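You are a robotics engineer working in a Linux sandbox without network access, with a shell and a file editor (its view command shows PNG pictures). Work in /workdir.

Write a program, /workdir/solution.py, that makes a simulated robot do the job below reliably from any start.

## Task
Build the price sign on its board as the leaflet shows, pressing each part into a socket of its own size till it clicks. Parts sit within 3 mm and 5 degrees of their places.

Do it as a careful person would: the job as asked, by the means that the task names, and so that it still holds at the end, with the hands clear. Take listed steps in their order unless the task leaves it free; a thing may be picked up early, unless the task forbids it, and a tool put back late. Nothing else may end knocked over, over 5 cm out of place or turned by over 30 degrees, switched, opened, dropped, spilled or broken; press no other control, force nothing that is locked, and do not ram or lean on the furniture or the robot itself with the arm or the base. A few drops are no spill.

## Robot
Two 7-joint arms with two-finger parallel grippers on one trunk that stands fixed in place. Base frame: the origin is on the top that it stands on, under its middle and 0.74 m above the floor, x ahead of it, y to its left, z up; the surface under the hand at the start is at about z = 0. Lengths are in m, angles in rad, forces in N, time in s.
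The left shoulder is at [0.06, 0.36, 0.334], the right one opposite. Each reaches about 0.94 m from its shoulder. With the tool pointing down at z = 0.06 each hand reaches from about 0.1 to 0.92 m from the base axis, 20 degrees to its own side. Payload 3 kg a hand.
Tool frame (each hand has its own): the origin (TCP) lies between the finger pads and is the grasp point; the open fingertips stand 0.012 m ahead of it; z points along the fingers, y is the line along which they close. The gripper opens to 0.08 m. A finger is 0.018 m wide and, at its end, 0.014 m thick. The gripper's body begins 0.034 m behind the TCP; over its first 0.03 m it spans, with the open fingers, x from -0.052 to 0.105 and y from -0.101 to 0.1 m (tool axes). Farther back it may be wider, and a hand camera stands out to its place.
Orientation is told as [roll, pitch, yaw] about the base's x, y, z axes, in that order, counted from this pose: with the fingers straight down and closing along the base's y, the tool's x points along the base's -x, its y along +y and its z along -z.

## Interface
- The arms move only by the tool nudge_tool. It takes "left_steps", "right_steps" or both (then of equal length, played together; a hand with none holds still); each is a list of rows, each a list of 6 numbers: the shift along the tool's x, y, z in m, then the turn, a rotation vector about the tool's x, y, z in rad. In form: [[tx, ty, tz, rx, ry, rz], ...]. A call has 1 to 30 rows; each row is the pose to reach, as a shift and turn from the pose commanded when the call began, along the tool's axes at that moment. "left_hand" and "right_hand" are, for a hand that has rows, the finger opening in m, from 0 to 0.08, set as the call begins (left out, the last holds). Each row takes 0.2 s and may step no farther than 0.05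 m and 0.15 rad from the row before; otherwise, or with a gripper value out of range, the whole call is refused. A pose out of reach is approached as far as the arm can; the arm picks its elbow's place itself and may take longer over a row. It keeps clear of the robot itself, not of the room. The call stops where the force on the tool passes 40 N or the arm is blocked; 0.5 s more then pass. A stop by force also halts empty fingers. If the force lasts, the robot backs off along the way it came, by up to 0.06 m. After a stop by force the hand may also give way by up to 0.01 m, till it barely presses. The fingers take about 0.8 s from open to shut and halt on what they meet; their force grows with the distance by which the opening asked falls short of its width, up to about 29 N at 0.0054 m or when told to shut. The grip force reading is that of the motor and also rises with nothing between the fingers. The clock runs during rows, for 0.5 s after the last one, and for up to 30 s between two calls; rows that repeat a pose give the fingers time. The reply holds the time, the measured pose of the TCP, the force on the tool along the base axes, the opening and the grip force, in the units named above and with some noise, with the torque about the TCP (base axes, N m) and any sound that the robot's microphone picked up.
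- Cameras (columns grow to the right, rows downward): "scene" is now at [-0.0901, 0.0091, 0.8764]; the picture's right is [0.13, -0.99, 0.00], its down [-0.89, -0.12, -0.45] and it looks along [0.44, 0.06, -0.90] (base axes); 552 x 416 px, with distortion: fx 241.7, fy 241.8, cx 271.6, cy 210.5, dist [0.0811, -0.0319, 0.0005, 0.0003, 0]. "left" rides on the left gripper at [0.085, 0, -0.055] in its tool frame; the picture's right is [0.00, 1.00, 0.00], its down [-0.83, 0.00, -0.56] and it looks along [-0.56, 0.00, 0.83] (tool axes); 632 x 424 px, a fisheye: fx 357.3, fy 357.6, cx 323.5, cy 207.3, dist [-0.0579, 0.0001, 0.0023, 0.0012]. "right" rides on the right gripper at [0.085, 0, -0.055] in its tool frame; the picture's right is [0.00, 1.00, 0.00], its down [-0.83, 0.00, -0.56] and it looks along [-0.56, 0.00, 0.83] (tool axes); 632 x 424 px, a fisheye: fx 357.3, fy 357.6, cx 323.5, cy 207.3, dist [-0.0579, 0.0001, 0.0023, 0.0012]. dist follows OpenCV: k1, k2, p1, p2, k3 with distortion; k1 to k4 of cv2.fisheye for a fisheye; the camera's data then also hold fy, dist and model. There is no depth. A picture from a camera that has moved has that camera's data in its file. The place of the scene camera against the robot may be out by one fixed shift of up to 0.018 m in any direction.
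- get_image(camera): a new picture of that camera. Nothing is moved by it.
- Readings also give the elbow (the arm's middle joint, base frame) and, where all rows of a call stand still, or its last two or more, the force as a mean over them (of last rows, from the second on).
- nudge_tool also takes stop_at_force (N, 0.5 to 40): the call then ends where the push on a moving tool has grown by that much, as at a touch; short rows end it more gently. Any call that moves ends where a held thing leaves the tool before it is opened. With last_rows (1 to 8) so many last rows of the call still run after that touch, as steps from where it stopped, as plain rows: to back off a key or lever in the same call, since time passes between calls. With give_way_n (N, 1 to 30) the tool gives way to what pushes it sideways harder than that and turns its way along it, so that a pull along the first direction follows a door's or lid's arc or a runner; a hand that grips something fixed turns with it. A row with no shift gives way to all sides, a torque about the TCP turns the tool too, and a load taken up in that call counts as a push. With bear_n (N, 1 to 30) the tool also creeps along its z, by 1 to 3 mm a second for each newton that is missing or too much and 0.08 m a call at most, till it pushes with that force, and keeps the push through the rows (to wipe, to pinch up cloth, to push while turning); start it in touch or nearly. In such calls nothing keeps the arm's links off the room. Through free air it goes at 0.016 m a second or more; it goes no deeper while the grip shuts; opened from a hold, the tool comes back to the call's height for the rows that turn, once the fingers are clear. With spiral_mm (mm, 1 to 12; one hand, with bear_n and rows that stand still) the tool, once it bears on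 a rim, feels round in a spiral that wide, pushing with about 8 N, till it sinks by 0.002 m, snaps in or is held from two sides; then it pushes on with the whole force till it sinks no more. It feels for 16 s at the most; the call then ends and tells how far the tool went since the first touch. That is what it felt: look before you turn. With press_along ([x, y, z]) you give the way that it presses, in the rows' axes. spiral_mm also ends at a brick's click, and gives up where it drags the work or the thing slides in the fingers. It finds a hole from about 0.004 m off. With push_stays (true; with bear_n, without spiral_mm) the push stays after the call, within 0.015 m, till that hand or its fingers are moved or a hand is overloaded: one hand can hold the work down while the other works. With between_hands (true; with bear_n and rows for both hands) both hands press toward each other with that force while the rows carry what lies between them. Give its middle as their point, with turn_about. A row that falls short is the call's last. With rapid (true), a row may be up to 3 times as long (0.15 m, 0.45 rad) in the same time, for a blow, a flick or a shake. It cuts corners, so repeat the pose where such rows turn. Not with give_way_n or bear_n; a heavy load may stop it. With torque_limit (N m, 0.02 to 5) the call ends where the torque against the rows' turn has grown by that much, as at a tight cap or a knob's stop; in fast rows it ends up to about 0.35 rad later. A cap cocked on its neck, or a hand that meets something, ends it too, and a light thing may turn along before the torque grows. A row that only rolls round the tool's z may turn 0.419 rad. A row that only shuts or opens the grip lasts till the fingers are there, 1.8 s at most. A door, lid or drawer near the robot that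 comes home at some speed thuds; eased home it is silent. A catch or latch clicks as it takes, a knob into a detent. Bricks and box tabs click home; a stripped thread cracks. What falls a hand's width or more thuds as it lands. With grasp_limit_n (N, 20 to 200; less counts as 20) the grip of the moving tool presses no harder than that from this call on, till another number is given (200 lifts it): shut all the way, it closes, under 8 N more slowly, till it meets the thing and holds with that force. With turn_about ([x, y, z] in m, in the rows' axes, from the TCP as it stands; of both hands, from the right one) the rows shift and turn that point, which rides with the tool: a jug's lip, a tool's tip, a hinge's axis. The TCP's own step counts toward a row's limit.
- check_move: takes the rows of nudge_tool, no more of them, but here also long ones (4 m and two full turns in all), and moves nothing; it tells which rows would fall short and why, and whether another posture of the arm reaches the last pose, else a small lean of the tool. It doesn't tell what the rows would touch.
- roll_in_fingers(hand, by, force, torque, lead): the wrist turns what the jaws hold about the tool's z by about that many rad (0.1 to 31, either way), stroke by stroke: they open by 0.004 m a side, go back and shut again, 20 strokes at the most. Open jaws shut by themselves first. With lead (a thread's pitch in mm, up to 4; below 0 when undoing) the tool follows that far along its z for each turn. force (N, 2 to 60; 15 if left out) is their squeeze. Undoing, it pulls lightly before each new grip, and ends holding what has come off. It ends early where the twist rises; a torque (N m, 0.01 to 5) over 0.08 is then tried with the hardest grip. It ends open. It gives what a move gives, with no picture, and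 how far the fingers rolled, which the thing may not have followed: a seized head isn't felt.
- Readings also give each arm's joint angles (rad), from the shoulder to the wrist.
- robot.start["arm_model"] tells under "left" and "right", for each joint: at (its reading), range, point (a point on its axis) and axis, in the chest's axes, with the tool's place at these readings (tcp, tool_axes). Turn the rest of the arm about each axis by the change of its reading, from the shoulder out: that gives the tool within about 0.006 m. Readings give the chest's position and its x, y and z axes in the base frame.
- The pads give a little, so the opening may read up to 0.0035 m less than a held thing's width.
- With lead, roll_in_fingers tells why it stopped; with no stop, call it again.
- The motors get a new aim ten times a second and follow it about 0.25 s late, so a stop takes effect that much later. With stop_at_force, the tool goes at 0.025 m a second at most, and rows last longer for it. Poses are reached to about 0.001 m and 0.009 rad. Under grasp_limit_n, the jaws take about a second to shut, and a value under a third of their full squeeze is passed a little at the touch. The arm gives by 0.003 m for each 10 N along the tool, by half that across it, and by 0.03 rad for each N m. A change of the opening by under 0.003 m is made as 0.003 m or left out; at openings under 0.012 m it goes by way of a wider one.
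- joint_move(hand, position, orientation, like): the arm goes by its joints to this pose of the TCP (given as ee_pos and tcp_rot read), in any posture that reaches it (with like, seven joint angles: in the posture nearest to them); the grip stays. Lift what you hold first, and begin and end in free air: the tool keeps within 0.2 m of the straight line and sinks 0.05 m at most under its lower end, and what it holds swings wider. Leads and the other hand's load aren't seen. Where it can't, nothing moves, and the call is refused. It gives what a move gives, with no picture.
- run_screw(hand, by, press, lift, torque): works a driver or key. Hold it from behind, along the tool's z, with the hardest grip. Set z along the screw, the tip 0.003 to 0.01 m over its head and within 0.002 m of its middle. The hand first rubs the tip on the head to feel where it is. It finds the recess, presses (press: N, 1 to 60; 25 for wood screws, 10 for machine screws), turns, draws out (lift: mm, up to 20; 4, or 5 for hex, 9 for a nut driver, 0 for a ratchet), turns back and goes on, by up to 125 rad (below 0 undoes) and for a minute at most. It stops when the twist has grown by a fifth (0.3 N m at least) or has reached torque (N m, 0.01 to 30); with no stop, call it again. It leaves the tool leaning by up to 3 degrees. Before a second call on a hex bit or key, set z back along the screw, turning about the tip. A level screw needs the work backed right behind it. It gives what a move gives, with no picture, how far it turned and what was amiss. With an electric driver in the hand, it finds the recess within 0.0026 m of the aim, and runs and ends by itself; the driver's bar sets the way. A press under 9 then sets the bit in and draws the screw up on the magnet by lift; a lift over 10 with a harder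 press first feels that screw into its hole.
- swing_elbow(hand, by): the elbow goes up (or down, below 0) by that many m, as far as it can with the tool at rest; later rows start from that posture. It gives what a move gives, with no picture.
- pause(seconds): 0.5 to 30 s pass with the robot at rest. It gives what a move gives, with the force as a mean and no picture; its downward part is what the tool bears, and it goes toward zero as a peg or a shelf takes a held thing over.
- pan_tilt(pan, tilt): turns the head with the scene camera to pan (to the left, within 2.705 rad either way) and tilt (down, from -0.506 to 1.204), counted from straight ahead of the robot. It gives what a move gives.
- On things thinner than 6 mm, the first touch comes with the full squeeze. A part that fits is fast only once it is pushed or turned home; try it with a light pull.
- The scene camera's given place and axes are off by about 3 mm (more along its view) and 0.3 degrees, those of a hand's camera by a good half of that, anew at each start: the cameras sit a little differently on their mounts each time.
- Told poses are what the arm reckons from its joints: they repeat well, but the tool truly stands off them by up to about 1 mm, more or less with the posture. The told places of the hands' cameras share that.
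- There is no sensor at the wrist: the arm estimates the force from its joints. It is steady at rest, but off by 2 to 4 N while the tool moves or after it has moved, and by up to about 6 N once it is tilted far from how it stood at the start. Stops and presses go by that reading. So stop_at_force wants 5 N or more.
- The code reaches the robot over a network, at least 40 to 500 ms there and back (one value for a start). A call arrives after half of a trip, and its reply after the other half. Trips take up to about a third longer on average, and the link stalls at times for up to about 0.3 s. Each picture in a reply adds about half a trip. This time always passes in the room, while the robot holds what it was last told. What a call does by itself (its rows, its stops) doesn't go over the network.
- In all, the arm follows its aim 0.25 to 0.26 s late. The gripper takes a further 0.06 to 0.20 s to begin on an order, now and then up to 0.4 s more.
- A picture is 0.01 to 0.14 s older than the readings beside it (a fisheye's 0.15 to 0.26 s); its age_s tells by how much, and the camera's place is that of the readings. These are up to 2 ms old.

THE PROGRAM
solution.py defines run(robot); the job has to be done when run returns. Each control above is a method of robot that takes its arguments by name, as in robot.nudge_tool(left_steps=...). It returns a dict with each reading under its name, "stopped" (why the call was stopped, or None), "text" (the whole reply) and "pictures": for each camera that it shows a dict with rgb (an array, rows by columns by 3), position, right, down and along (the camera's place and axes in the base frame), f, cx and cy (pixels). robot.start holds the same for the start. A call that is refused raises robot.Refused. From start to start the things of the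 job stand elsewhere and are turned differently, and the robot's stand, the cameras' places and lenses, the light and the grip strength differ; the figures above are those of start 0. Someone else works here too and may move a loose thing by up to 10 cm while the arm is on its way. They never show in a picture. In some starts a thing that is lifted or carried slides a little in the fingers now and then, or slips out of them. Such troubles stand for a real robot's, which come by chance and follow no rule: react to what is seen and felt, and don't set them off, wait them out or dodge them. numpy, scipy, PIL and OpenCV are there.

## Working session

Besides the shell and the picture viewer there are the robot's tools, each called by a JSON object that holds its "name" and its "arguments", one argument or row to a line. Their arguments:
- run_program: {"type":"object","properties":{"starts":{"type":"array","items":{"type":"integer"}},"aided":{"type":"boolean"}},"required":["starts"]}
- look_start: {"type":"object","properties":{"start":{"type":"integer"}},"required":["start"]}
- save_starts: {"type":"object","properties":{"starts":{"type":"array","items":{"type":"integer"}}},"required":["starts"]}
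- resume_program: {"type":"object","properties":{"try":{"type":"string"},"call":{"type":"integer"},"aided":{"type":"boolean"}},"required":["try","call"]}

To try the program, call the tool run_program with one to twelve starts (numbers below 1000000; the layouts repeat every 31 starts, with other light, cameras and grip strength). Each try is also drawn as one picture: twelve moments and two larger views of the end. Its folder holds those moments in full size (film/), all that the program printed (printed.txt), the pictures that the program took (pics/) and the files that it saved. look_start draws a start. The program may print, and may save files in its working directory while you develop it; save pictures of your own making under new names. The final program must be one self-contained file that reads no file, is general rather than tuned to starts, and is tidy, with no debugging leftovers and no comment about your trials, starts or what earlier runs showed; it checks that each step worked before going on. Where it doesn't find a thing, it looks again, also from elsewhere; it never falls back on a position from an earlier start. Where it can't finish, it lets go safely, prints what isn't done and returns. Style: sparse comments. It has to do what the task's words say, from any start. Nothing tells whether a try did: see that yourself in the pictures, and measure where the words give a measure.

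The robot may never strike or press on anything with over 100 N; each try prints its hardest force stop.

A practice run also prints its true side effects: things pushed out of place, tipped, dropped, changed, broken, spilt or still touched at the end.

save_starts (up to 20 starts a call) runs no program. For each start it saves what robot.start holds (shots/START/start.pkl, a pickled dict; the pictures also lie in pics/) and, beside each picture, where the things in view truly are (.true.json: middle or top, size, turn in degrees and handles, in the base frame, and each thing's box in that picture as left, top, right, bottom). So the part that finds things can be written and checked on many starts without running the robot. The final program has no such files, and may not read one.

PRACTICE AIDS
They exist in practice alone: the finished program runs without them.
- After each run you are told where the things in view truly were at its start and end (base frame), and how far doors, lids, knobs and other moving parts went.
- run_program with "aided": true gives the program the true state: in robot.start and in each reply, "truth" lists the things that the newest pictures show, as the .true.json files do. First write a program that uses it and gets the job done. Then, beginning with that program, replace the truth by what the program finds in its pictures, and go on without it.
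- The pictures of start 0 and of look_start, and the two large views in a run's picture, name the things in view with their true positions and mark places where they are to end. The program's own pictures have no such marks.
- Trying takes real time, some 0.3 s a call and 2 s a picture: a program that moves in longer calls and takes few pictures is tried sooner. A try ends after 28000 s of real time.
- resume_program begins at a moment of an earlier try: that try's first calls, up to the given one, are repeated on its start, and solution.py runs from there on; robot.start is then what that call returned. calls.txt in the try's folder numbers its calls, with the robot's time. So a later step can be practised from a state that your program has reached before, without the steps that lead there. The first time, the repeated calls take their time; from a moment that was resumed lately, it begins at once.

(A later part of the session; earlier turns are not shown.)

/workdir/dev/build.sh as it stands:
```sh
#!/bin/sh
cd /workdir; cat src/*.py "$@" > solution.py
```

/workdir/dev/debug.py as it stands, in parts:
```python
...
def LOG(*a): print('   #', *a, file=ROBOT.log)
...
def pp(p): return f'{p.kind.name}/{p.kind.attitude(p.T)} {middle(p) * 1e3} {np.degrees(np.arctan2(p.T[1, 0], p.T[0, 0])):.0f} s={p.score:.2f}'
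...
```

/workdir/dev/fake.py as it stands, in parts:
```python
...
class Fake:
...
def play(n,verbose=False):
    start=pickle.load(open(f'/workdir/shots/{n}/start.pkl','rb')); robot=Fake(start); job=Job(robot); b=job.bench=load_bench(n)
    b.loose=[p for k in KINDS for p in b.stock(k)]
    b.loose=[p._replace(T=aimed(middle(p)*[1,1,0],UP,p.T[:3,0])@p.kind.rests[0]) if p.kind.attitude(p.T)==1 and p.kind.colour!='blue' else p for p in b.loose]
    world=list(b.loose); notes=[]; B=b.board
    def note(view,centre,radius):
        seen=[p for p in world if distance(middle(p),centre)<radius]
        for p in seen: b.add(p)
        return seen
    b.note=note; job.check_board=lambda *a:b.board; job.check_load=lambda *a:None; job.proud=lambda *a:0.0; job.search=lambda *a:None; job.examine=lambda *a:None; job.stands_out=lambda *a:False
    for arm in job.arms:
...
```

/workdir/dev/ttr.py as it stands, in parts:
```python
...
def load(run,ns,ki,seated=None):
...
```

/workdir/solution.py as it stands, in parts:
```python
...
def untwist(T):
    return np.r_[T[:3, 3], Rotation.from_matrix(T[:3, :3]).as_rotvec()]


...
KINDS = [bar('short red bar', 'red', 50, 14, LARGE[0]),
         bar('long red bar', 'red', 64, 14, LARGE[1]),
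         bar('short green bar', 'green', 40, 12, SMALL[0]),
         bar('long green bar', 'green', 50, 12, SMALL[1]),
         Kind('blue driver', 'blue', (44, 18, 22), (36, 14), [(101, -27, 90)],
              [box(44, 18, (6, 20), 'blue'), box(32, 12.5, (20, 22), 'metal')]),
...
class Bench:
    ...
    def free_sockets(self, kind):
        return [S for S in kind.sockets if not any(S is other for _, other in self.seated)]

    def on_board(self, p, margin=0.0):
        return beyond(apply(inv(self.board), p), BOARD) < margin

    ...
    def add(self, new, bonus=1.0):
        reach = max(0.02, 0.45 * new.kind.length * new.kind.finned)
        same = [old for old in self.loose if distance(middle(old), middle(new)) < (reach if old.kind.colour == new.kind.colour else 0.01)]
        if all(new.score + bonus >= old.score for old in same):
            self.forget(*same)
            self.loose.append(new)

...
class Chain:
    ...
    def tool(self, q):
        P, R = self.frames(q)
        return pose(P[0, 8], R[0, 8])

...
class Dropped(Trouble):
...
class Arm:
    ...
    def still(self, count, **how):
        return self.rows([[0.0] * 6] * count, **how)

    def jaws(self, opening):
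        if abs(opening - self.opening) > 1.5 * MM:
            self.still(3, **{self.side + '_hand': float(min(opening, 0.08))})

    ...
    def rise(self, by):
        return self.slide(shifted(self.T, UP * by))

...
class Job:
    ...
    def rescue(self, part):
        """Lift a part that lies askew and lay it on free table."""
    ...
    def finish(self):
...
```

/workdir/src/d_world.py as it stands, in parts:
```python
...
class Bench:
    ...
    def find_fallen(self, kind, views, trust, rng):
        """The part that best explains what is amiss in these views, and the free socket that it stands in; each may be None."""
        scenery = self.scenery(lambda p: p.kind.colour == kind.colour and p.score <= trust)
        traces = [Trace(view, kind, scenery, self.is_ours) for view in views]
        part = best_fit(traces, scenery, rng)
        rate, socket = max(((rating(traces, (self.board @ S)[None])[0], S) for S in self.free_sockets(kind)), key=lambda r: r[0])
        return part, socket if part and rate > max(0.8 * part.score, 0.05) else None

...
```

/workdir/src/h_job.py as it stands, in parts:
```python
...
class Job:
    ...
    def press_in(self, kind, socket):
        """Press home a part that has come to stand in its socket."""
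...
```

```bash
cd /workdir/dev; export OMP_NUM_THREADS=1; sed -i 's/b.loose=\[p for k in KINDS for p in b.stock(k)\]/b.loose=[Part(KINDS[k],T,s) for k,T,s in pickle.load(open(f"\/tmp\/cache_v2\/bench{n}.pkl","rb"))["loose"]] if n in (8,9) else b.loose; b.loose=[p for k in KINDS for p in b.stock(k)]/' fake.py; (timeout 570 python3 fake.py 12 5 7 9 16 26 0 2 4 6 8 10 14 18 20 22 > f0.txt 2>&1 & timeout 570 python3 fake.py 11 1 3 13 15 17 19 21 23 24 25 27 28 29 30 > f1.txt 2>&1; wait); cat f0.txt f1.txt | cut -c1-330
```

```text
12 48s moves 220 short 0 max 8.7 {'detour': 16, 'long gree[ 98. 457.] g3.0': 1}  
5 30s moves 171 short 0 max 4.1 {'short red[237. 320.] g1.2': 1, 'detour': 4}  
7 26s moves 169 short 0 max 4.7 {'detour': 4, 'long red [102.  20.] g1.5': 1, 'long gree[  63. -222.] g1.2': 1}  
9 37s moves 189 short 0 max 5.0 {'short red[254. 368.] g1.2': 1, 'detour': 4, 'shift [37.  0.  0.] at 6 True': 1}  
16 24s moves 155 short 0 max 4.4 {'detour': 4, 'visor[260. 328.] g1.4': 1}  
26 39s moves 170 short 0 max 6.6 {'detour': 7, 'shift [ 32.04 -18.5    0.  ] at 5 True': 1, 'long red [236. 408.] g1.2': 1, 'short gre[ 217. -412.] g1.9': 1}  
0 30s moves 161 short 0 max 4.1 {'detour': 3, 'shift [37.  0.  0.] at 6 True': 1, 'long red [199. 359.] g1.2': 1}  
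2 30s moves 173 short 0 max 6.5 {'detour': 6, 'long red [159. 254.] g2.0': 1, 'yellow do[500. 232.] g2.1': 1, 'visor[154. 505.] g1.2': 1}  
4 24s moves 153 short 0 max 2.9 {}  
6 22s moves 149 short 0 max 4.5 {'yellow do[178. 291.] g1.2': 1, 'detour': 2}  
8 25s moves 164 short 0 max 4.3 {'detour': 6}  
10 33s moves 180 short 0 max 4.7 {'short red[202. 373.] g1.2': 1, 'detour': 4}  
14 29s moves 178 short 0 max 4.9 {'detour': 4, 'shift [22.  0.  0.] at 15 True': 1}  
18 28s moves 157 short 0 max 4.2 {'long red [156.  31.] g1.2': 1, 'detour': 4}  
20 29s moves 174 short 0 max 2.9 {'detour': 1}  
22 31s moves 168 short 0 max 5.3 {'short red[185. 466.] g1.2': 1, 'detour': 5, 'short red[118. 477.] g1.4': 1, 'long gree[102. -25.] g1.2': 1}  
11 38s moves 205 short 0 max 6.4 {'detour': 8, 'short red[172. 312.] g1.5': 1, 'shift [37.  0.  0.] at 9 True': 1}  
1 29s moves 165 short 0 max 5.0 {'detour': 5, 'long gree[ 171. -265.] g1.5': 1}  
3 30s moves 175 short 0 max 4.9 {'detour': 7, 'long red [487.  25.] g1.6': 1, 'long red [562. 273.] g1.5': 1}  
13 27s moves 157 short 0 max 4.1 {'detour': 4, 'short gre[ 245. -424.] g1.2': 1}  
15 25s moves 166 short 0 max 4.9 {'detour': 6, 'long red [568. 368.] g1.5': 1, 'short gre[ 117. -247.] g1.5': 1, 'visor[204. 485.] g1.2': 1}  
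17 29s moves 181 short 0 max 5.5 {'detour': 6, 'long red [216. 417.] g1.4': 1, 'long red [204. 314.] g1.4': 1, 'short gre[ 144. -279.] g2.0': 1}  
19 26s moves 161 short 0 max 3.7 {'detour': 2, 'short red[551. 362.] g1.5': 1}  
21 29s moves 164 short 0 max 4.8 {'short red[173. 265.] g1.4': 1, 'detour': 3, 'shift [-11.    19.05   0.  ] at 17 True': 1}  
23 28s moves 170 short 0 max 5.0 {'detour': 7, 'long red [197. 295.] g1.5': 1, 'blue driv[128.   5.] g1.9': 1}  
24 28s moves 170 short 0 max 4.4 {'detour': 6, 'long red [540. 153.] g1.5': 1}  
25 21s moves 158 short 0 max 4.7 {'detour': 2, 'yellow do[171. 395.] g1.4': 1}  
27 32s moves 147 short 0 max 5.1 {'short red[197. 280.] g1.5': 1, 'detour': 4, 'short gre[ 186. -275.] g1.5': 1}  
28 30s moves 185 short 0 max 4.9 {'long red [120. 501.] g1.4': 1, 'detour': 4}  
29 27s moves 153 short 0 max 3.4 {'detour': 2, 'there is no place for the long green bar': 1}  
30 29s moves 171 short 0 max 5.5 {'detour': 3, 'visor[205. 367.] g2.6': 1}  
```

```bash
cd /workdir; wc -l src/*.py | tail -1; ls -la --time-style=full-iso solution.py src/h_job.py src/d_y_traces.py; grep -n "def " src/h_job.py | awk '{print $3}' | cut -d'(' -f1 | tr '\n' ' '; echo; grep -n "find_askew\|\.force\b" -r src dev/debug.py; for r in 17 5; do echo start $r; grep -n "# insert" runs/024_start$r/log.txt | wc -l; awk '/^[0-9]+ \[/{n=$1} /# insert/{printf "%s ", n}' runs/024_start$r/log.txt; echo; done; head -3 runs/024_start17/calls.txt | cut -c1-200; tail -1 runs/024_start17/calls.txt | cut -c1-200; tail -2 runs/024_start17/log.txt | cut -c1-100
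```

```text
  2038 total
-rw-r--r-- 1 agent agent 96919 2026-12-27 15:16:22.617838705 +0000 solution.py
-rw-r--r-- 1 agent agent  4785 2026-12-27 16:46:41.910890510 +0000 src/d_y_traces.py
-rw-r--r-- 1 agent agent 34618 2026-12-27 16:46:41.915822249 +0000 src/h_job.py
__init__ noise go room withdraw park look survey examine check_board find_board_again search investigate ways_to_take takes ways_to_seat seating_grips direct spots ways_to_set_down shifting_grips detour choose hardship roomier_board shift_board come_over take pick rescue press_in set_down free_hands meetings ways_to_receive hand_over stands_out check_load inspect_load sight insert press_home sunk proud press_top confirm mount build finish  
start 17
18
49 77 122 157 183 225 274 304 335 380 409 438 470 502 521 554 601 650 
start 5
18
52 81 127 158 191 225 271 300 351 407 442 473 503 536 556 586 620 671 
1 1.1 s nudge_tool
2 2.1 s nudge_tool
3 4.7 s joint_move
652 1095.2 s joint_move
651 [1577] joint_move {'hand': 'left', 'position': [0.5462, 0.2614, 0.407], 'like': [-0.2, -0.2, 0.0
652 [1578] joint_move {'hand': 'right', 'position': [0.4204, -0.4331, 0.3883], 'like': [-0.2, -0.6, 
```

```bash
cd /workdir/dev; export OMP_NUM_THREADS=1; cat > drops.py <<'E'


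_jm, DR = Arm.joint_move, dict(rng=None, done=set())
def joint_move(self, q):
    if self.load is not None:
        rng = DR['rng'] = DR['rng'] or np.random.default_rng(int(abs(ROBOT.start['left_ee_pos'][0]) * 1e5) + 1)
        k, T = KINDS.index(self.load.kind), self.chain.tool(q)
        key = (k, len(JOB.bench.seated))
        over = JOB.bench.on_board(T[:3, 3]) and T[2, 3] < 0.125
        if key not in DR['done'] and rng.random() < ((0.15, 0.15, 0.2, 0.2, 0.45, 0.45, 0.55)[k] if over else 0.02):
            DR['done'].add(key)
            _jm(self, self.q + rng.uniform(0.65, 1) * (q - self.q))
            load, self.load = self.load, None
            LOG('INJECT', load.kind.name, self.T[:3, 3] * 1e3)
            self.jaws(min(self.opening + 0.014, 0.08)); self.load = load
            self.still(5, **{self.side + '_hand': 0.0})
            self.load = None
            raise Dropped('injected, something is still between the fingers', self.T[:3, 3] * [1, 1, 0])
    return _jm(self, q)
Arm.joint_move = joint_move
E
cat > t.py <<'E'
from fake import *
import ttr
vs,b,d=ttr.load('024_start28',[684,686,694,696],6); kind=KINDS[6]
start=pickle.load(open('/workdir/shots/28/start.pkl','rb')); robot=Fake(start); job=Job(robot); job.bench=b
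part,socket=b.find_fallen(kind,vs,0.5,job.rng); print(pp(part),socket)
for arm in job.arms:
    arm.rise(0.38-arm.T[2,3]); arm.view=lambda:None
    def grasp(width,arm=arm): robot.next_width=width; print('grasp',width,untwist(arm.T)*1e3); return Arm.grasp(arm,width)
    arm.grasp=grasp
b.note=lambda *a:[]
t=time.time()
try: job.rescue(part); print([pp(p) for p in b.loose])
except Trouble as e: print(e)
print(time.time()-t)
try: job.press_in(kind,b.free_sockets(kind)[0])
except Trouble as e: print(e)
job.finish()
E
python3 t.py; cd ..; dev/build.sh dev/logged.py dev/debug.py dev/drops.py; python3 -m py_compile solution.py && python3 -m pyflakes solution.py 2>/dev/null | head
```

```text
visor/0 [536.02 123.39  21.2 ] -89 s=0.53 None
grasp 0.07617156483766821 [ 535.91  123.45   32.18  -24.75 2741.49    5.02]
['visor/0 [460.    -1.68   5.67] -89 s=0.30']
1.0483884811401367
('the visor could not be pressed home', array([0.41, 0.26, 0.04]))
```

{"name": "run_program", "arguments": {
  "starts": [12,11,13,9,28,22,0,25],
  "aided": true
}}

```text
start 12: the program ran to its end; ended at 2348 s after 1376 calls; force stops 0; side effects: none; picture: runs/025_start12/film.png
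truly, at the start (base frame, m): sign board middle [0.123, 0.677, 0.012], turned -16.0 degrees; short red bar middle [0.343, 0.674, 0.007], turned -78.0 degrees; short red bar middle [0.41, 1.12, 0.007], turned 82.0 degrees; short red bar middle [0.38, 0.591, 0.007], turned 142.0 degrees; long red bar middle [0.332, 0.744, 0.007], turned 70.0 degrees; long red bar middle [0.374, 1.018, 0.007], turned -168.0 degrees; long red bar middle [0.476, 0.819, 0.007], turned -170.0 degrees; long red bar middle [0.401, 0.849, 0.007], turned -59.0 degrees; short green bar middle [0.444, 0.442, 0.006], turned -103.0 degrees; short green bar middle [0.334, 0.425, 0.006], turned 106.0 degrees; short green bar middle [0.446, 0.629, 0.006], turned 167.0 degrees; long green bar middle [0.33, 0.498, 0.006], turned 108.0 degrees; long green bar middle [0.408, 0.543, 0.006], turned -91.0 degrees; long green bar middle [0.416, 0.682, 0.006], turned -60.0 degrees; long green bar middle [0.099, 0.46, 0.006], turned 33.0 degrees; yellow dot middle [0.14, 1.021, 0.007], turned 27.0 degrees
truly, at the end (base frame, m): sign board middle [0.125, 0.676, 0.012], turned -16.0 degrees; short red bar middle [0.077, 0.746, 0.027], turned -16.0 degrees; short red bar middle [0.058, 0.681, 0.027], turned 164.0 degrees; short red bar middle [0.039, 0.615, 0.027], turned 164.0 degrees; long red bar middle [0.074, 0.64, 0.027], turned -16.0 degrees; long red bar middle [0.093, 0.706, 0.027], turned -16.0 degrees; long red bar middle [0.041, 0.721, 0.027], turned -17.0 degrees; long red bar middle [0.022, 0.655, 0.027], turned -16.0 degrees; short green bar middle [0.172, 0.688, 0.027], turned 164.0 degrees; short green bar middle [0.142, 0.584, 0.027], turned -16.0 degrees; short green bar middle [0.157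, 0.636, 0.027], turned 164.0 degrees; long green bar middle [0.171, 0.604, 0.027], turned -16.0 degrees; long green bar middle [0.186, 0.656, 0.027], turned -16.0 degrees; long green bar middle [0.144, 0.668, 0.027], turned -16.0 degrees; long green bar middle [0.129, 0.616, 0.027], turned -16.0 degrees; yellow dot middle [0.094, 0.599, 0.027], turned -106.0 degrees
Trying again: the short red bar slipped out
Trying again: the short red bar slipped out
Trying again: the short red bar slipped out
Trying again: the short red bar is not where it was
Trying again: the short green bar slipped out
Trying again: the long green bar slipped out
Trying again: the fingers missed the long green bar
Trying again: the fingers missed the long green bar
Trying again: the fingers missed the long green bar
Trying again: the fingers missed the long green bar
Trying again: the blue driver slipped out
Trying again: the blue driver is not where it was
Trying again: the blue driver lies otherwise than it seemed
Trying again: the visor slipped out
Trying again: the visor slipped out
Trying again: the visor is not where it was
Trying again: the visor is not where it was
Trying again: the visor is not where it was
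Trying again: the visor is not where it was
The sign is built.

start 11: the program ran to its end; ended at 1747 s after 1035 calls; force stops 0; side effects: none; picture: runs/025_start11/film.png
truly, at the start (base frame, m): sign board middle [0.322, 0.408, 0.012], turned -89.0 degrees; short red bar middle [0.174, 0.313, 0.007], turned -47.0 degrees; short red bar middle [0.438, 0.75, 0.007], turned -17.0 degrees; short red bar middle [0.469, 0.417, 0.007], turned 165.0 degrees; long red bar middle [0.199, 0.638, 0.007], turned 130.0 degrees; long red bar middle [0.323, 0.727, 0.007], turned 135.0 degrees; long red bar middle [0.311, 0.592, 0.007], turned -55.0 degrees; short green bar middle [0.25, 0.052, 0.006], turned -11.0 degrees; short green bar middle [0.269, 0.115, 0.006], turned 12.0 degrees; short green bar middle [0.375, 0.195, 0.006], turned 88.0 degrees; long green bar middle [0.187, 0.2, 0.006], turned -140.0 degrees; long green bar middle [0.355, 0.069, 0.006], turned 172.0 degrees; long green bar middle [0.438, 0.196, 0.006], turned 94.0 degrees; long green bar middle [0.503, 0.094, 0.006], turned -163.0 degrees; yellow dot middle [0.232, 0.571, 0.007], turned -1.0 degrees; blue driver middle [0.314, 0.235, 0.01], turned -179.0 degrees
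truly, at the end (base frame, m): sign board middle [0.356, 0.398, 0.012], turned -89.0 degrees; short red bar middle [0.273, 0.463, 0.027], turned -89.0 degrees; short red bar middle [0.409, 0.465, 0.027], turned -89.0 degrees; short red bar middle [0.341, 0.464, 0.027], turned -89.0 degrees; long red bar middle [0.307, 0.49, 0.027], turned 91.0 degrees; long red bar middle [0.375, 0.491, 0.027], turned -89.0 degrees; long red bar middle [0.308, 0.436, 0.027], turned -89.0 degrees; long red bar middle [0.376, 0.437, 0.027], turned -89.0 degrees; short green bar middle [0.328, 0.356, 0.027], turned -89.0 degrees; short green bar middle [0.274, 0.355, 0.028], turned -89.0 degrees; short green bar middle [0.382, 0.356, 0.027], turned 91.0 degrees; long green bar middle [0.301, 0.377, 0.027], turned 91.0 degrees; long green bar middle [0.355, 0.378, 0.027], turned -89.0 degrees; long green bar middle [0.301, 0.333, 0.027], turned 91.0 degrees; long green bar middle [0.355, 0.334, 0.027], turned 92.0 degrees; yellow dot middle [0.391, 0.465, 0.025], turned -16.0 degrees
Trying again: the short red bar slipped out
Trying again: the fingers missed the short red bar
Trying again: the fingers missed the short red bar
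Trying again: the short green bar slipped out
Trying again: the short green bar slipped out
Trying again: the fingers missed the fallen short green bar
Trying again: the right arm found no way
Trying again: the yellow dot slipped out
Trying again: the fingers missed the fallen yellow dot
Trying again: no hand gets at the fallen yellow dot
Trying again: no hand gets at the fallen yellow dot
Trying again: the fingers missed the fallen yellow dot
Trying again: the fingers missed the fallen yellow dot
Trying again: the fingers missed the fallen yellow dot
Trying again: no hand gets at the fallen yellow dot
Trying again: no hand gets at the fallen yellow dot
Trying again: the fingers missed the fallen yellow dot
Trying again: the fingers missed the fallen yellow dot
Trying again: no hand gets at the fallen yellow dot
Not done: 1 x yellow dot

start 13: the program ran to its end; ended at 1842 s after 1016 calls; force stops 3, the hardest at 40 N; side effects: none; picture: runs/025_start13/film.png
truly, at the start (base frame, m): sign board middle [0.325, 0.0, 0.012], turned -90.0 degrees; short red bar middle [0.183, -0.018, 0.007], turned -54.0 degrees; short red bar middle [0.362, 0.426, 0.007], turned 30.0 degrees; short red bar middle [0.475, 0.319, 0.007], turned -69.0 degrees; long red bar middle [0.212, 0.238, 0.007], turned 176.0 degrees; long red bar middle [0.297, 0.308, 0.007], turned -1.0 degrees; long red bar middle [0.382, 0.313, 0.007], turned 117.0 degrees; long red bar middle [0.456, 0.432, 0.007], turned 102.0 degrees; short green bar middle [0.271, -0.268, 0.006], turned 41.0 degrees; short green bar middle [0.246, -0.423, 0.006], turned 6.0 degrees; short green bar middle [0.484, -0.043, 0.006], turned 171.0 degrees; long green bar middle [0.338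, -0.19, 0.006], turned -170.0 degrees; long green bar middle [0.469, -0.181, 0.006], turned 103.0 degrees; long green bar middle [0.173, -0.106, 0.006], turned -179.0 degrees; long green bar middle [0.232, -0.165, 0.006], turned -105.0 degrees; yellow dot middle [0.539, 0.301, 0.007], turned 44.0 degrees
truly, at the end (base frame, m): sign board middle [0.32, -0.001, 0.012], turned -91.0 degrees; short red bar middle [0.375, 0.065, 0.027], turned -91.0 degrees; short red bar middle [0.307, 0.065, 0.027], turned -90.0 degrees; short red bar middle [0.239, 0.066, 0.027], turned 89.0 degrees; long red bar middle [0.273, 0.093, 0.027], turned 90.0 degrees; long red bar middle [0.341, 0.038, 0.027], turned 89.0 degrees; long red bar middle [0.341, 0.092, 0.027], turned 89.0 degrees; long red bar middle [0.273, 0.039, 0.027], turned 90.0 degrees; short green bar middle [0.345, -0.043, 0.027], turned 89.0 degrees; short green bar middle [0.237, -0.042, 0.027], turned 89.0 degrees; short green bar middle [0.291, -0.043, 0.027], turned 89.0 degrees; long green bar middle [0.264, -0.064, 0.027], turned -91.0 degrees; long green bar middle [0.264, -0.02, 0.027], turned -91.0 degrees; long green bar middle [0.318, -0.021, 0.027], turned -90.0 degrees; long green bar middle [0.318, -0.065, 0.027], turned -90.0 degrees; yellow dot middle [0.239, 0.008, 0.027], turned -90.0 degrees
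Trying again: the long green bar slipped out
Trying again: the fingers missed the fallen long green bar
Trying again: the fingers missed the fallen long green bar
Trying again: the long green bar slipped out
Trying again: the long green bar slipped out
Trying again: the blue driver slipped out
Trying again: the yellow dot slipped out
Trying again: the visor slipped out
Trying again: the visor slipped out
The sign is built.

start 9: the program ran to its end; ended at 1925 s after 1091 calls; force stops 0; side effects: none; picture: runs/025_start9/film.png
truly, at the start (base frame, m): sign board middle [0.21, 0.135, 0.012], turned -76.0 degrees; short red bar middle [0.33, 0.334, 0.007], turned 71.0 degrees; short red bar middle [0.256, 0.368, 0.007], turned 62.0 degrees; short red bar middle [0.344, 0.532, 0.007], turned -142.0 degrees; long red bar middle [0.472, 0.143, 0.007], turned -91.0 degrees; long red bar middle [0.405, 0.406, 0.007], turned 101.0 degrees; long red bar middle [0.365, 0.172, 0.007], turned -173.0 degrees; long red bar middle [0.261, 0.479, 0.007], turned 99.0 degrees; short green bar middle [0.273, -0.084, 0.006], turned -163.0 degrees; short green bar middle [0.39, -0.006, 0.006], turned 69.0 degrees; short green bar middle [0.403, -0.266, 0.006], turned -69.0 degrees; long green bar middle [0.36, -0.193, 0.006], turned -21.0 degrees; long green bar middle [0.558, -0.208, 0.006], turned -26.0 degrees; long green bar middle [0.446, 0.071, 0.006], turned -69.0 degrees; long green bar middle [0.208, -0.248, 0.006], turned -85.0 degrees; yellow dot middle [0.432, 0.484, 0.007], turned -118.0 degrees
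truly, at the end (base frame, m): sign board middle [0.245, 0.132, 0.012], turned -75.0 degrees; short red bar middle [0.281, 0.21, 0.027], turned 105.0 degrees; short red bar middle [0.149, 0.175, 0.027], turned -75.0 degrees; short red bar middle [0.215, 0.192, 0.027], turned 105.0 degrees; long red bar middle [0.241, 0.227, 0.027], turned 105.0 degrees; long red bar middle [0.255, 0.175, 0.027], turned 105.0 degrees; long red bar middle [0.175, 0.209, 0.027], turned -75.0 degrees; long red bar middle [0.189, 0.157, 0.027], turned 105.0 degrees; short green bar middle [0.28, 0.098, 0.027], turned -75.0 degrees; short green bar middle [0.228, 0.084, 0.027], turned 105.0 degrees; short green bar middle [0.176, 0.07, 0.027], turned -75.0 degrees; long green bar middle [0.26, 0.07, 0.027], turned 105.0 degrees; long green bar middle [0.208, 0.056, 0.027], turned -75.0 degrees; long green bar middle [0.196, 0.098, 0.027], turned 105.0 degrees; long green bar middle [0.249, 0.112, 0.027], turned 105.0 degrees; yellow dot middle [0.17, 0.179, 0.025], turned 117.0 degrees
Trying again: the right arm found no way
Trying again: the right arm found no way
Trying again: the short green bar slipped out
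Trying again: the blue driver slipped out
Trying again: the yellow dot slipped out
Trying again: the fingers missed the fallen yellow dot
Trying again: the fingers missed the fallen yellow dot
Trying again: the fingers missed the fallen yellow dot
Trying again: the fingers missed the fallen yellow dot
Trying again: no hand gets at the fallen yellow dot
Trying again: the fingers missed the fallen yellow dot
Trying again: the fingers missed the fallen yellow dot
Trying again: the fingers missed the fallen yellow dot
Trying again: no hand gets at the fallen yellow dot
Trying again: the fingers missed the fallen yellow dot
Trying again: the fingers missed the fallen yellow dot
Trying again: the visor slipped out
Not done: 1 x yellow dot

start 28: the program ran to its end; ended at 1528 s after 793 calls; force stops 0; side effects: none; picture: runs/025_start28/film.png
truly, at the start (base frame, m): sign board middle [0.325, 0.2, 0.012], turned -90.0 degrees; short red bar middle [0.314, 0.583, 0.007], turned -31.0 degrees; short red bar middle [0.343, 0.382, 0.007], turned -23.0 degrees; short red bar middle [0.472, 0.518, 0.007], turned -75.0 degrees; long red bar middle [0.441, 0.401, 0.007], turned -143.0 degrees; long red bar middle [0.241, 0.477, 0.007], turned -1.0 degrees; long red bar middle [0.235, 0.569, 0.007], turned 109.0 degrees; short green bar middle [0.41, -0.067, 0.006], turned -5.0 degrees; short green bar middle [0.274, -0.054, 0.006], turned 58.0 degrees; short green bar middle [0.468, 0.002, 0.006], turned 89.0 degrees; long green bar middle [0.48, 0.302, 0.006], turned 172.0 degrees; long green bar middle [0.416, -0.173, 0.006], turned -106.0 degrees; long green bar middle [0.337, 0.0, 0.006], turned -144.0 degrees; long green bar middle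 [0.193, 0.214, 0.006], turned -162.0 degrees; yellow dot middle [0.457, 0.465, 0.007], turned -131.0 degrees; blue driver middle [0.178, -0.043, 0.01], turned -171.0 degrees
truly, at the end (base frame, m): sign board middle [0.324, 0.199, 0.012], turned -90.0 degrees; short red bar middle [0.309, 0.265, 0.027], turned -90.0 degrees; short red bar middle [0.241, 0.264, 0.027], turned 90.0 degrees; short red bar middle [0.377, 0.265, 0.027], turned -89.0 degrees; long red bar middle [0.343, 0.238, 0.027], turned 90.0 degrees; long red bar middle [0.275, 0.291, 0.027], turned 90.0 degrees; long red bar middle [0.343, 0.292, 0.027], turned -90.0 degrees; long red bar middle [0.275, 0.237, 0.027], turned 90.0 degrees; short green bar middle [0.295, 0.157, 0.027], turned -90.0 degrees; short green bar middle [0.241, 0.156, 0.027], turned 90.0 degrees; short green bar middle [0.349, 0.157, 0.027], turned 90.0 degrees; long green bar middle [0.268, 0.134, 0.027], turned 90.0 degrees; long green bar middle [0.322, 0.179, 0.027], turned -89.0 degrees; long green bar middle [0.322, 0.135, 0.027], turned 91.0 degrees; long green bar middle [0.268, 0.178, 0.027], turned -90.0 degrees; yellow dot middle [0.242, 0.206, 0.027], turned -180.0 degrees
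Trying again: the long red bar slipped out
Trying again: the long green bar slipped out
Trying again: the long green bar slipped out
Trying again: the fingers missed the fallen long green bar
Trying again: the visor slipped out
The sign is built.

start 22: the program ran to its end; ended at 1744 s after 1016 calls; force stops 0; side effects: none; picture: runs/025_start22/film.png
truly, at the start (base frame, m): sign board middle [0.372, 0.336, 0.012], turned 4.0 degrees; short red bar middle [0.539, 0.542, 0.007], turned 31.0 degrees; short red bar middle [0.117, 0.478, 0.007], turned 39.0 degrees; short red bar middle [0.186, 0.467, 0.007], turned -159.0 degrees; long red bar middle [0.471, 0.641, 0.007], turned 38.0 degrees; long red bar middle [0.098, 0.547, 0.007], turned 84.0 degrees; long red bar middle [0.197, 0.69, 0.007], turned 22.0 degrees; long red bar middle [0.415, 0.566, 0.007], turned 92.0 degrees; short green bar middle [0.418, 0.146, 0.006], turned -120.0 degrees; short green bar middle [0.223, -0.126, 0.006], turned 130.0 degrees; short green bar middle [0.331, -0.041, 0.006], turned -91.0 degrees; long green bar middle [0.324, -0.11, 0.006], turned -84.0 degrees; long green bar middle [0.418, 0.05, 0.006], turned -9.0 degrees; long green bar middle [0.31, 0.113, 0.006], turned 140.0 degrees; long green bar middle [0.104, -0.024, 0.006], turned -168.0 degrees; yellow dot middle [0.193, 0.574, 0.007], turned 178.0 degrees
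truly, at the end (base frame, m): sign board middle [0.365, 0.332, 0.012], turned 4.0 degrees; short red bar middle [0.305, 0.246, 0.027], turned -176.0 degrees; short red bar middle [0.3, 0.313, 0.027], turned 4.0 degrees; short red bar middle [0.296, 0.381, 0.027], turned -176.0 degrees; long red bar middle [0.33, 0.281, 0.027], turned 5.0 degrees; long red bar middle [0.325, 0.349, 0.027], turned -176.0 degrees; long red bar middle [0.276, 0.278, 0.027], turned 4.0 degrees; long red bar middle [0.271, 0.345, 0.027], turned 4.0 degrees; short green bar middle [0.413, 0.252, 0.027], turned -176.0 degrees; short green bar middle [0.409, 0.306, 0.027], turned 4.0 degrees; short green bar middle [0.405, 0.36, 0.027], turned -176.0 degrees; long green bar middle [0.389, 0.278, 0.027], turned -176.0 degrees; long green bar middle [0.433, 0.281, 0.027], turned -175.0 degrees; long green bar middle [0.429, 0.335, 0.027], turned -176.0 degrees; long green bar middle [0.385, 0.331, 0.027], turned 4.0 degrees; yellow dot middle [0.363, 0.25, 0.027], turned -176.0 degrees
Trying again: the short red bar slipped out
Trying again: the short red bar slipped out
Trying again: the long red bar slipped out
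Trying again: the short green bar slipped out
Trying again: the short green bar slipped out
Trying again: the long green bar slipped out
Trying again: the blue driver slipped out
Trying again: the yellow dot slipped out
Trying again: the visor slipped out
The sign is built.

start 0: the program ran to its end; ended at 1580 s after 838 calls; force stops 0; side effects: none; picture: runs/025_start0/film.png
truly, at the start (base frame, m): sign board middle [0.252, 0.032, 0.012], turned -8.0 degrees; short red bar middle [0.265, 0.202, 0.007], turned 155.0 degrees; short red bar middle [0.541, 0.305, 0.007], turned 54.0 degrees; short red bar middle [0.506, 0.19, 0.007], turned -88.0 degrees; long red bar middle [0.456, 0.088, 0.007], turned -140.0 degrees; long red bar middle [0.201, 0.36, 0.007], turned -68.0 degrees; long red bar middle [0.366, -0.126, 0.007], turned 118.0 degrees; long red bar middle [0.315, 0.404, 0.007], turned -20.0 degrees; short green bar middle [0.574, -0.3, 0.006], turned -170.0 degrees; short green bar middle [0.385, -0.24, 0.006], turned 78.0 degrees; short green bar middle [0.326, -0.337, 0.006], turned 44.0 degrees; long green bar middle [0.463, 0.01, 0.006], turned 42.0 degrees; long green bar middle [0.314, -0.24, 0.006], turned 16.0 degrees; long green bar middle [0.218, -0.239, 0.006], turned -70.0 degrees; long green bar middle [0.452, -0.213, 0.006], turned 177.0 degrees; yellow dot middle [0.467, 0.171, 0.007], turned -159.0 degrees
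truly, at the end (base frame, m): sign board middle [0.286, 0.031, 0.012], turned -8.0 degrees; short red bar middle [0.219, 0.026, 0.027], turned -8.0 degrees; short red bar middle [0.228, 0.093, 0.027], turned 172.0 degrees; short red bar middle [0.209, -0.041, 0.027], turned -8.0 degrees; long red bar middle [0.241, -0.011, 0.027], turned 172.0 degrees; long red bar middle [0.187, -0.004, 0.027], turned 172.0 degrees; long red bar middle [0.25, 0.056, 0.027], turned 172.0 degrees; long red bar middle [0.197, 0.063, 0.027], turned 172.0 degrees; short green bar middle [0.316, -0.057, 0.027], turned 172.0 degrees; short green bar middle [0.324, -0.004, 0.027], turned 172.0 degrees; short green bar middle [0.331, 0.05, 0.027], turned -8.0 degrees; long green bar middle [0.342, -0.033, 0.027], turned 172.0 degrees; long green bar middle [0.305, 0.026, 0.027], turned 172.0 degrees; long green bar middle [0.298, -0.027, 0.027], turned 172.0 degrees; long green bar middle [0.349, 0.02, 0.027], turned 172.0 degrees; yellow dot middle [0.267, -0.049, 0.027], turned 82.0 degrees
Trying again: the short red bar slipped out
Trying again: the short green bar slipped out
Trying again: the short green bar slipped out
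Trying again: the short green bar is not where it was
Trying again: the short green bar slipped out
Trying again: the blue driver slipped out
Trying again: the visor slipped out
Trying again: the visor slipped out
The sign is built.

start 25: the program ran to its end; ended at 2246 s after 1107 calls; force stops 0; side effects: none; picture: runs/025_start25/film.png
truly, at the start (base frame, m): sign board middle [0.324, 0.111, 0.012], turned -90.0 degrees; short red bar middle [0.292, 0.405, 0.007], turned 39.0 degrees; short red bar middle [0.341, 0.516, 0.007], turned 15.0 degrees; short red bar middle [0.179, 0.131, 0.007], turned -87.0 degrees; long red bar middle [0.466, 0.054, 0.007], turned -42.0 degrees; long red bar middle [0.257, 0.329, 0.007], turned -52.0 degrees; long red bar middle [0.45, 0.299, 0.007], turned 128.0 degrees; long red bar middle [0.549, 0.354, 0.007], turned 159.0 degrees; short green bar middle [0.284, -0.252, 0.006], turned -153.0 degrees; short green bar middle [0.323, -0.142, 0.006], turned -98.0 degrees; short green bar middle [0.49, -0.171, 0.006], turned -30.0 degrees; long green bar middle [0.195, -0.104, 0.006], turned -139.0 degrees; long green bar middle [0.264, -0.119, 0.006], turned 160.0 degrees; long green bar middle [0.09, 0.111, 0.006], turned -115.0 degrees; long green bar middle [0.173, -0.181, 0.006], turned -48.0 degrees; blue driver middle [0.375, -0.144, 0.01], turned 152.0 degrees
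truly, at the end (base frame, m): sign board middle [0.322, 0.11, 0.012], turned -89.0 degrees; short red bar middle [0.307, 0.176, 0.027], turned -88.0 degrees; short red bar middle [0.239, 0.175, 0.027], turned 91.0 degrees; short red bar middle [0.375, 0.178, 0.027], turned -89.0 degrees; long red bar middle [0.272, 0.202, 0.027], turned -88.0 degrees; long red bar middle [0.34, 0.204, 0.027], turned -89.0 degrees; long red bar middle [0.342, 0.15, 0.027], turned 91.0 degrees; long red bar middle [0.274, 0.148, 0.027], turned 91.0 degrees; short green bar middle [0.348, 0.069, 0.027], turned 91.0 degrees; short green bar middle [0.294, 0.068, 0.027], turned 91.0 degrees; short green bar middle [0.24, 0.067, 0.027], turned 91.0 degrees; long green bar middle [0.268, 0.045, 0.027], turned -88.0 degrees; long green bar middle [0.322, 0.046, 0.027], turned -89.0 degrees; long green bar middle [0.267, 0.089, 0.027], turned 91.0 degrees; long green bar middle [0.321, 0.09, 0.027], turned 91.0 degrees; yellow dot middle [0.24, 0.117, 0.027], turned -89.0 degrees
Trying again: the short red bar slipped out
Trying again: the long red bar slipped out
Trying again: the long red bar slipped out
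Trying again: the long red bar could not be pressed home
Trying again: the long red bar could not be pressed home
Trying again: the fingers missed the fallen long red bar
Trying again: the long red bar could not be pressed home
Trying again: the long red bar could not be pressed home
Trying again: the long red bar could not be pressed home
Trying again: the long red bar could not be pressed home
Trying again: the long red bar could not be pressed home
Trying again: the short green bar slipped out
Trying again: the short green bar is not where it was
Trying again: the short green bar is not where it was
Trying again: the short green bar is not where it was
Trying again: the short green bar slipped out
Trying again: the blue driver slipped out
Trying again: the fingers missed the yellow dot
Trying again: the fingers missed the yellow dot
Trying again: the yellow dot lies otherwise than it seemed
Trying again: the fingers missed the yellow dot
Trying again: the yellow dot slipped out
Trying again: the visor slipped out
The sign is built.
```

```bash
cd /workdir; for n in 12 11 13 9 28 22 0 25; do echo "$n: inject $(grep -c INJECT runs/025_start$n/log.txt) real $(grep -c 'left the tool' runs/025_start$n/log.txt) $(grep '^[0-9]* \[' runs/025_start$n/log.txt | tail -1 | cut -d' ' -f1-2) refused $(grep -c REFUSED runs/025_start$n/log.txt)"; done; cat dev/show.py; for n in 9 11; do echo == $n; awk '/^[0-9]+ \[/{n=$1} /INJECT|find_fallen.* [34] views|TROUBLE/{print n, $0}' runs/025_start$n/log.txt | grep -v "# mount\|# pick" | cut -c1-170 | tail -32; done
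```

```text
12: inject 7 real 1 1363 [3426] refused 13
11: inject 3 real 1 990 [2600] refused 45
13: inject 7 real 0 1014 [2562] refused 2
9: inject 4 real 0 1029 [2728] refused 62
28: inject 4 real 0 790 [1976] refused 3
22: inject 9 real 0 1004 [2362] refused 12
0: inject 6 real 1 833 [2081] refused 5
25: inject 8 real 0 1098 [3022] refused 9
import sys,re
f=sys.argv[1]; pat=sys.argv[2]; b=int(sys.argv[3]) if len(sys.argv)>3 else 0; a=int(sys.argv[4]) if len(sys.argv)>4 else 0
L=[re.sub(r' +',' ',re.sub(r'stops so far: \d+, the hardest at \d+ N','',l.rstrip())) for l in open(f'/workdir/runs/{f}/log.txt')]
L=[re.sub(r"'orientation': \[[^\]]*\]|'press_along': \[[^\]]*\]|'hand': |'position': |_tool",'',l) for l in L]
if re.fullmatch(r'\d+-\d+',pat):
    lo,hi=map(int,pat.split('-')); n=0
    for l in L:
        m=re.match(r'(\d+) \[',l); n=int(m[1]) if m else n
        if lo<=n<=hi: print(l[:420])
else:
    last=-9
    for i,l in enumerate(L):
        if re.search(pat,l):
            if i-b>last+1 and (a or b): print('--')
            for j in range(max(i-b,last+1),min(i+a+1,len(L))): print(L[j][:420]); last=j
== 9
423    # find_fallen (3.0s) 4 views short green bar/1 [284.16  92.55  29.81] 106 s=0.57 [105.88   0.9   33.59] socket False
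689    # INJECT blue driver [238.  -28.7  84.7]
691    # go TROUBLE ('the blue driver slipped out', array([ 0.24, -0.03,  0.  ]))
691    # insert TROUBLE ('the blue driver slipped out', array([ 0.24, -0.03,  0.  ]))
739    # INJECT yellow dot [210.9 167.7  99.8]
741    # go TROUBLE ('the yellow dot slipped out', array([0.21, 0.17, 0.  ]))
741    # insert TROUBLE ('the yellow dot slipped out', array([0.21, 0.17, 0.  ]))
756    # find_fallen (3.3s) 4 views yellow dot/0 [168.74 178.53  27.68] -66 s=0.48 [-66.38  22.87  74.1 ] socket False
762    # rescue TROUBLE ('the fingers missed the fallen yellow dot', array([0.17, 0.18, 0.03]))
773    # find_fallen (3.3s) 4 views yellow dot/0 [168.88 178.67  27.56] -64 s=0.48 [-64.48  20.75  72.82] socket False
782    # rescue TROUBLE ('the fingers missed the fallen yellow dot', array([0.17, 0.18, 0.03]))
794    # find_fallen (3.3s) 4 views yellow dot/0 [168.39 178.75  27.18] -64 s=0.49 [-64.16  11.61  64.95] socket False
800    # rescue TROUBLE ('the fingers missed the fallen yellow dot', array([0.17, 0.18, 0.03]))
811    # find_fallen (2.7s) 4 views yellow dot/0 [169.08 179.36  26.28] 122 s=0.50 [122.4   -7.57 -79.72] socket False
815    # rescue TROUBLE ('the fingers missed the fallen yellow dot', array([0.17, 0.18, 0.03]))
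826    # find_fallen (3.3s) 4 views yellow dot/0 [168.72 178.57  26.97] -56 s=0.46 [-55.54  13.25  73.25] socket False
826    # rescue TROUBLE ('no hand gets at the fallen yellow dot', array([0.17, 0.18, 0.03]))
836    # find_fallen (3.3s) 4 views yellow dot/0 [168.23 179.19  28.14] -60 s=0.53 [-60.25  32.24  72.62] socket False
841    # rescue TROUBLE ('the fingers missed the fallen yellow dot', array([0.17, 0.18, 0.03]))
852    # find_fallen (3.6s) 4 views yellow dot/0 [170.21 179.19  27.53] -54 s=0.49 [-53.95  18.72  94.51] socket False
858    # rescue TROUBLE ('the fingers missed the fallen yellow dot', array([0.17, 0.18, 0.03]))
870    # find_fallen (3.7s) 4 views yellow dot/0 [168.48 178.12  27.83] -70 s=0.49 [-69.77  24.56  68.73] socket False
876    # rescue TROUBLE ('the fingers missed the fallen yellow dot', array([0.17, 0.18, 0.03]))
887    # find_fallen (3.1s) 4 views yellow dot/0 [169.36 178.65  26.53] -65 s=0.53 [-64.81  11.21  83.2 ] socket False
887    # rescue TROUBLE ('no hand gets at the fallen yellow dot', array([0.17, 0.18, 0.03]))
897    # find_fallen (3.5s) 4 views yellow dot/0 [169.88 179.3   27.81] -48 s=0.59 [-48.15  20.8   95.53] socket False
903    # rescue TROUBLE ('the fingers missed the fallen yellow dot', array([0.17, 0.18, 0.03]))
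914    # find_fallen (3.6s) 4 views yellow dot/0 [169.16 178.84  26.96] -59 s=0.53 [-58.75  16.05  83.08] socket False
919    # rescue TROUBLE ('the fingers missed the fallen yellow dot', array([0.17, 0.18, 0.03]))
944    # INJECT visor [368.6 130.8 133.4]
946    # go TROUBLE ('the visor slipped out', array([0.37, 0.13, 0.  ]))
946    # insert TROUBLE ('the visor slipped out', array([0.37, 0.13, 0.  ]))
== 11
512    # INJECT short green bar [275.4 358.9  82.8]
514    # go TROUBLE ('the short green bar slipped out', array([0.28, 0.36, 0.  ]))
514    # insert TROUBLE ('the short green bar slipped out', array([0.28, 0.36, 0.  ]))
526    # find_fallen (3.0s) 4 views short green bar/1 [273.37 355.01  31.17] 95 s=0.53 [94.84 14.71 37.41] socket False
534    # rescue TROUBLE ('the fingers missed the fallen short green bar', array([0.27, 0.36, 0.03]))
546    # find_fallen (3.0s) 4 views short green bar/1 [273.69 354.7   32.49] 93 s=0.54 [92.78 12.16 29.27] socket True
677    # go TROUBLE ('the right arm found no way',)
767    # INJECT yellow dot [420.6 465.6 117.7]
769    # go TROUBLE ('the yellow dot slipped out', array([0.42, 0.47, 0.  ]))
769    # hand_over TROUBLE ('the yellow dot slipped out', array([0.42, 0.47, 0.  ]))
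781    # find_fallen (3.3s) 4 views yellow dot/0 [390.68 466.51  28.21] -15 s=0.41 [-15.23  51.22  71.68] socket False
787    # rescue TROUBLE ('the fingers missed the fallen yellow dot', array([0.39, 0.47, 0.03]))
798    # find_fallen (3.5s) 4 views yellow dot/0 [390.46 466.32  27.37] -6 s=0.55 [-5.61 14.22 95.96] socket False
798    # rescue TROUBLE ('no hand gets at the fallen yellow dot', array([0.39, 0.47, 0.03]))
808    # find_fallen (3.4s) 4 views yellow dot/0 [390.17 466.29  26.7 ] -7 s=0.54 [-6.92 16.01 89.16] socket False
808    # rescue TROUBLE ('no hand gets at the fallen yellow dot', array([0.39, 0.47, 0.03]))
818    # find_fallen (2.8s) 4 views yellow dot/0 [390.56 465.3   25.74] -17 s=0.47 [-17.06   2.22  77.99] socket False
822    # rescue TROUBLE ('the fingers missed the fallen yellow dot', array([0.39, 0.47, 0.03]))
833    # find_fallen (3.5s) 4 views yellow dot/0 [389.58 465.88  27.52] -3 s=0.54 [-2.96 23.18 81.8 ] socket False
837    # rescue TROUBLE ('the fingers missed the fallen yellow dot', array([0.39, 0.47, 0.03]))
848    # find_fallen (3.0s) 4 views yellow dot/0 [389.27 466.57  28.03] 3 s=0.53 [ 3.42 25.75 95.01] socket False
852    # rescue TROUBLE ('the fingers missed the fallen yellow dot', array([0.39, 0.47, 0.03]))
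863    # find_fallen (3.3s) 4 views yellow dot/0 [390.41 465.99  26.47] -1 s=0.51 [-1.13 13.23 88.97] socket False
863    # rescue TROUBLE ('no hand gets at the fallen yellow dot', array([0.39, 0.47, 0.03]))
873    # find_fallen (3.3s) 4 views yellow dot/0 [388.38 459.35  26.64] 171 s=0.56 [171.43   4.43  97.59] socket False
873    # rescue TROUBLE ('no hand gets at the fallen yellow dot', array([0.39, 0.46, 0.03]))
883    # find_fallen (3.3s) 4 views yellow dot/0 [388.36 460.33  29.79] 168 s=0.36 [167.69  11.88 120.24] socket False
888    # rescue TROUBLE ('the fingers missed the fallen yellow dot', array([0.39, 0.46, 0.03]))
901    # find_fallen (3.6s) 4 views yellow dot/0 [389.66 467.41  28.31] -151 s=0.37 [-151.32   46.77  -69.07] socket False
908    # rescue TROUBLE ('the fingers missed the fallen yellow dot', array([0.39, 0.47, 0.03]))
920    # find_fallen (3.3s) 4 views yellow dot/0 [388.25 464.1   26.14] 78 s=0.31 [78.46  7.69 84.1 ] socket False
920    # rescue TROUBLE ('no hand gets at the fallen yellow dot', array([0.39, 0.46, 0.03]))
```

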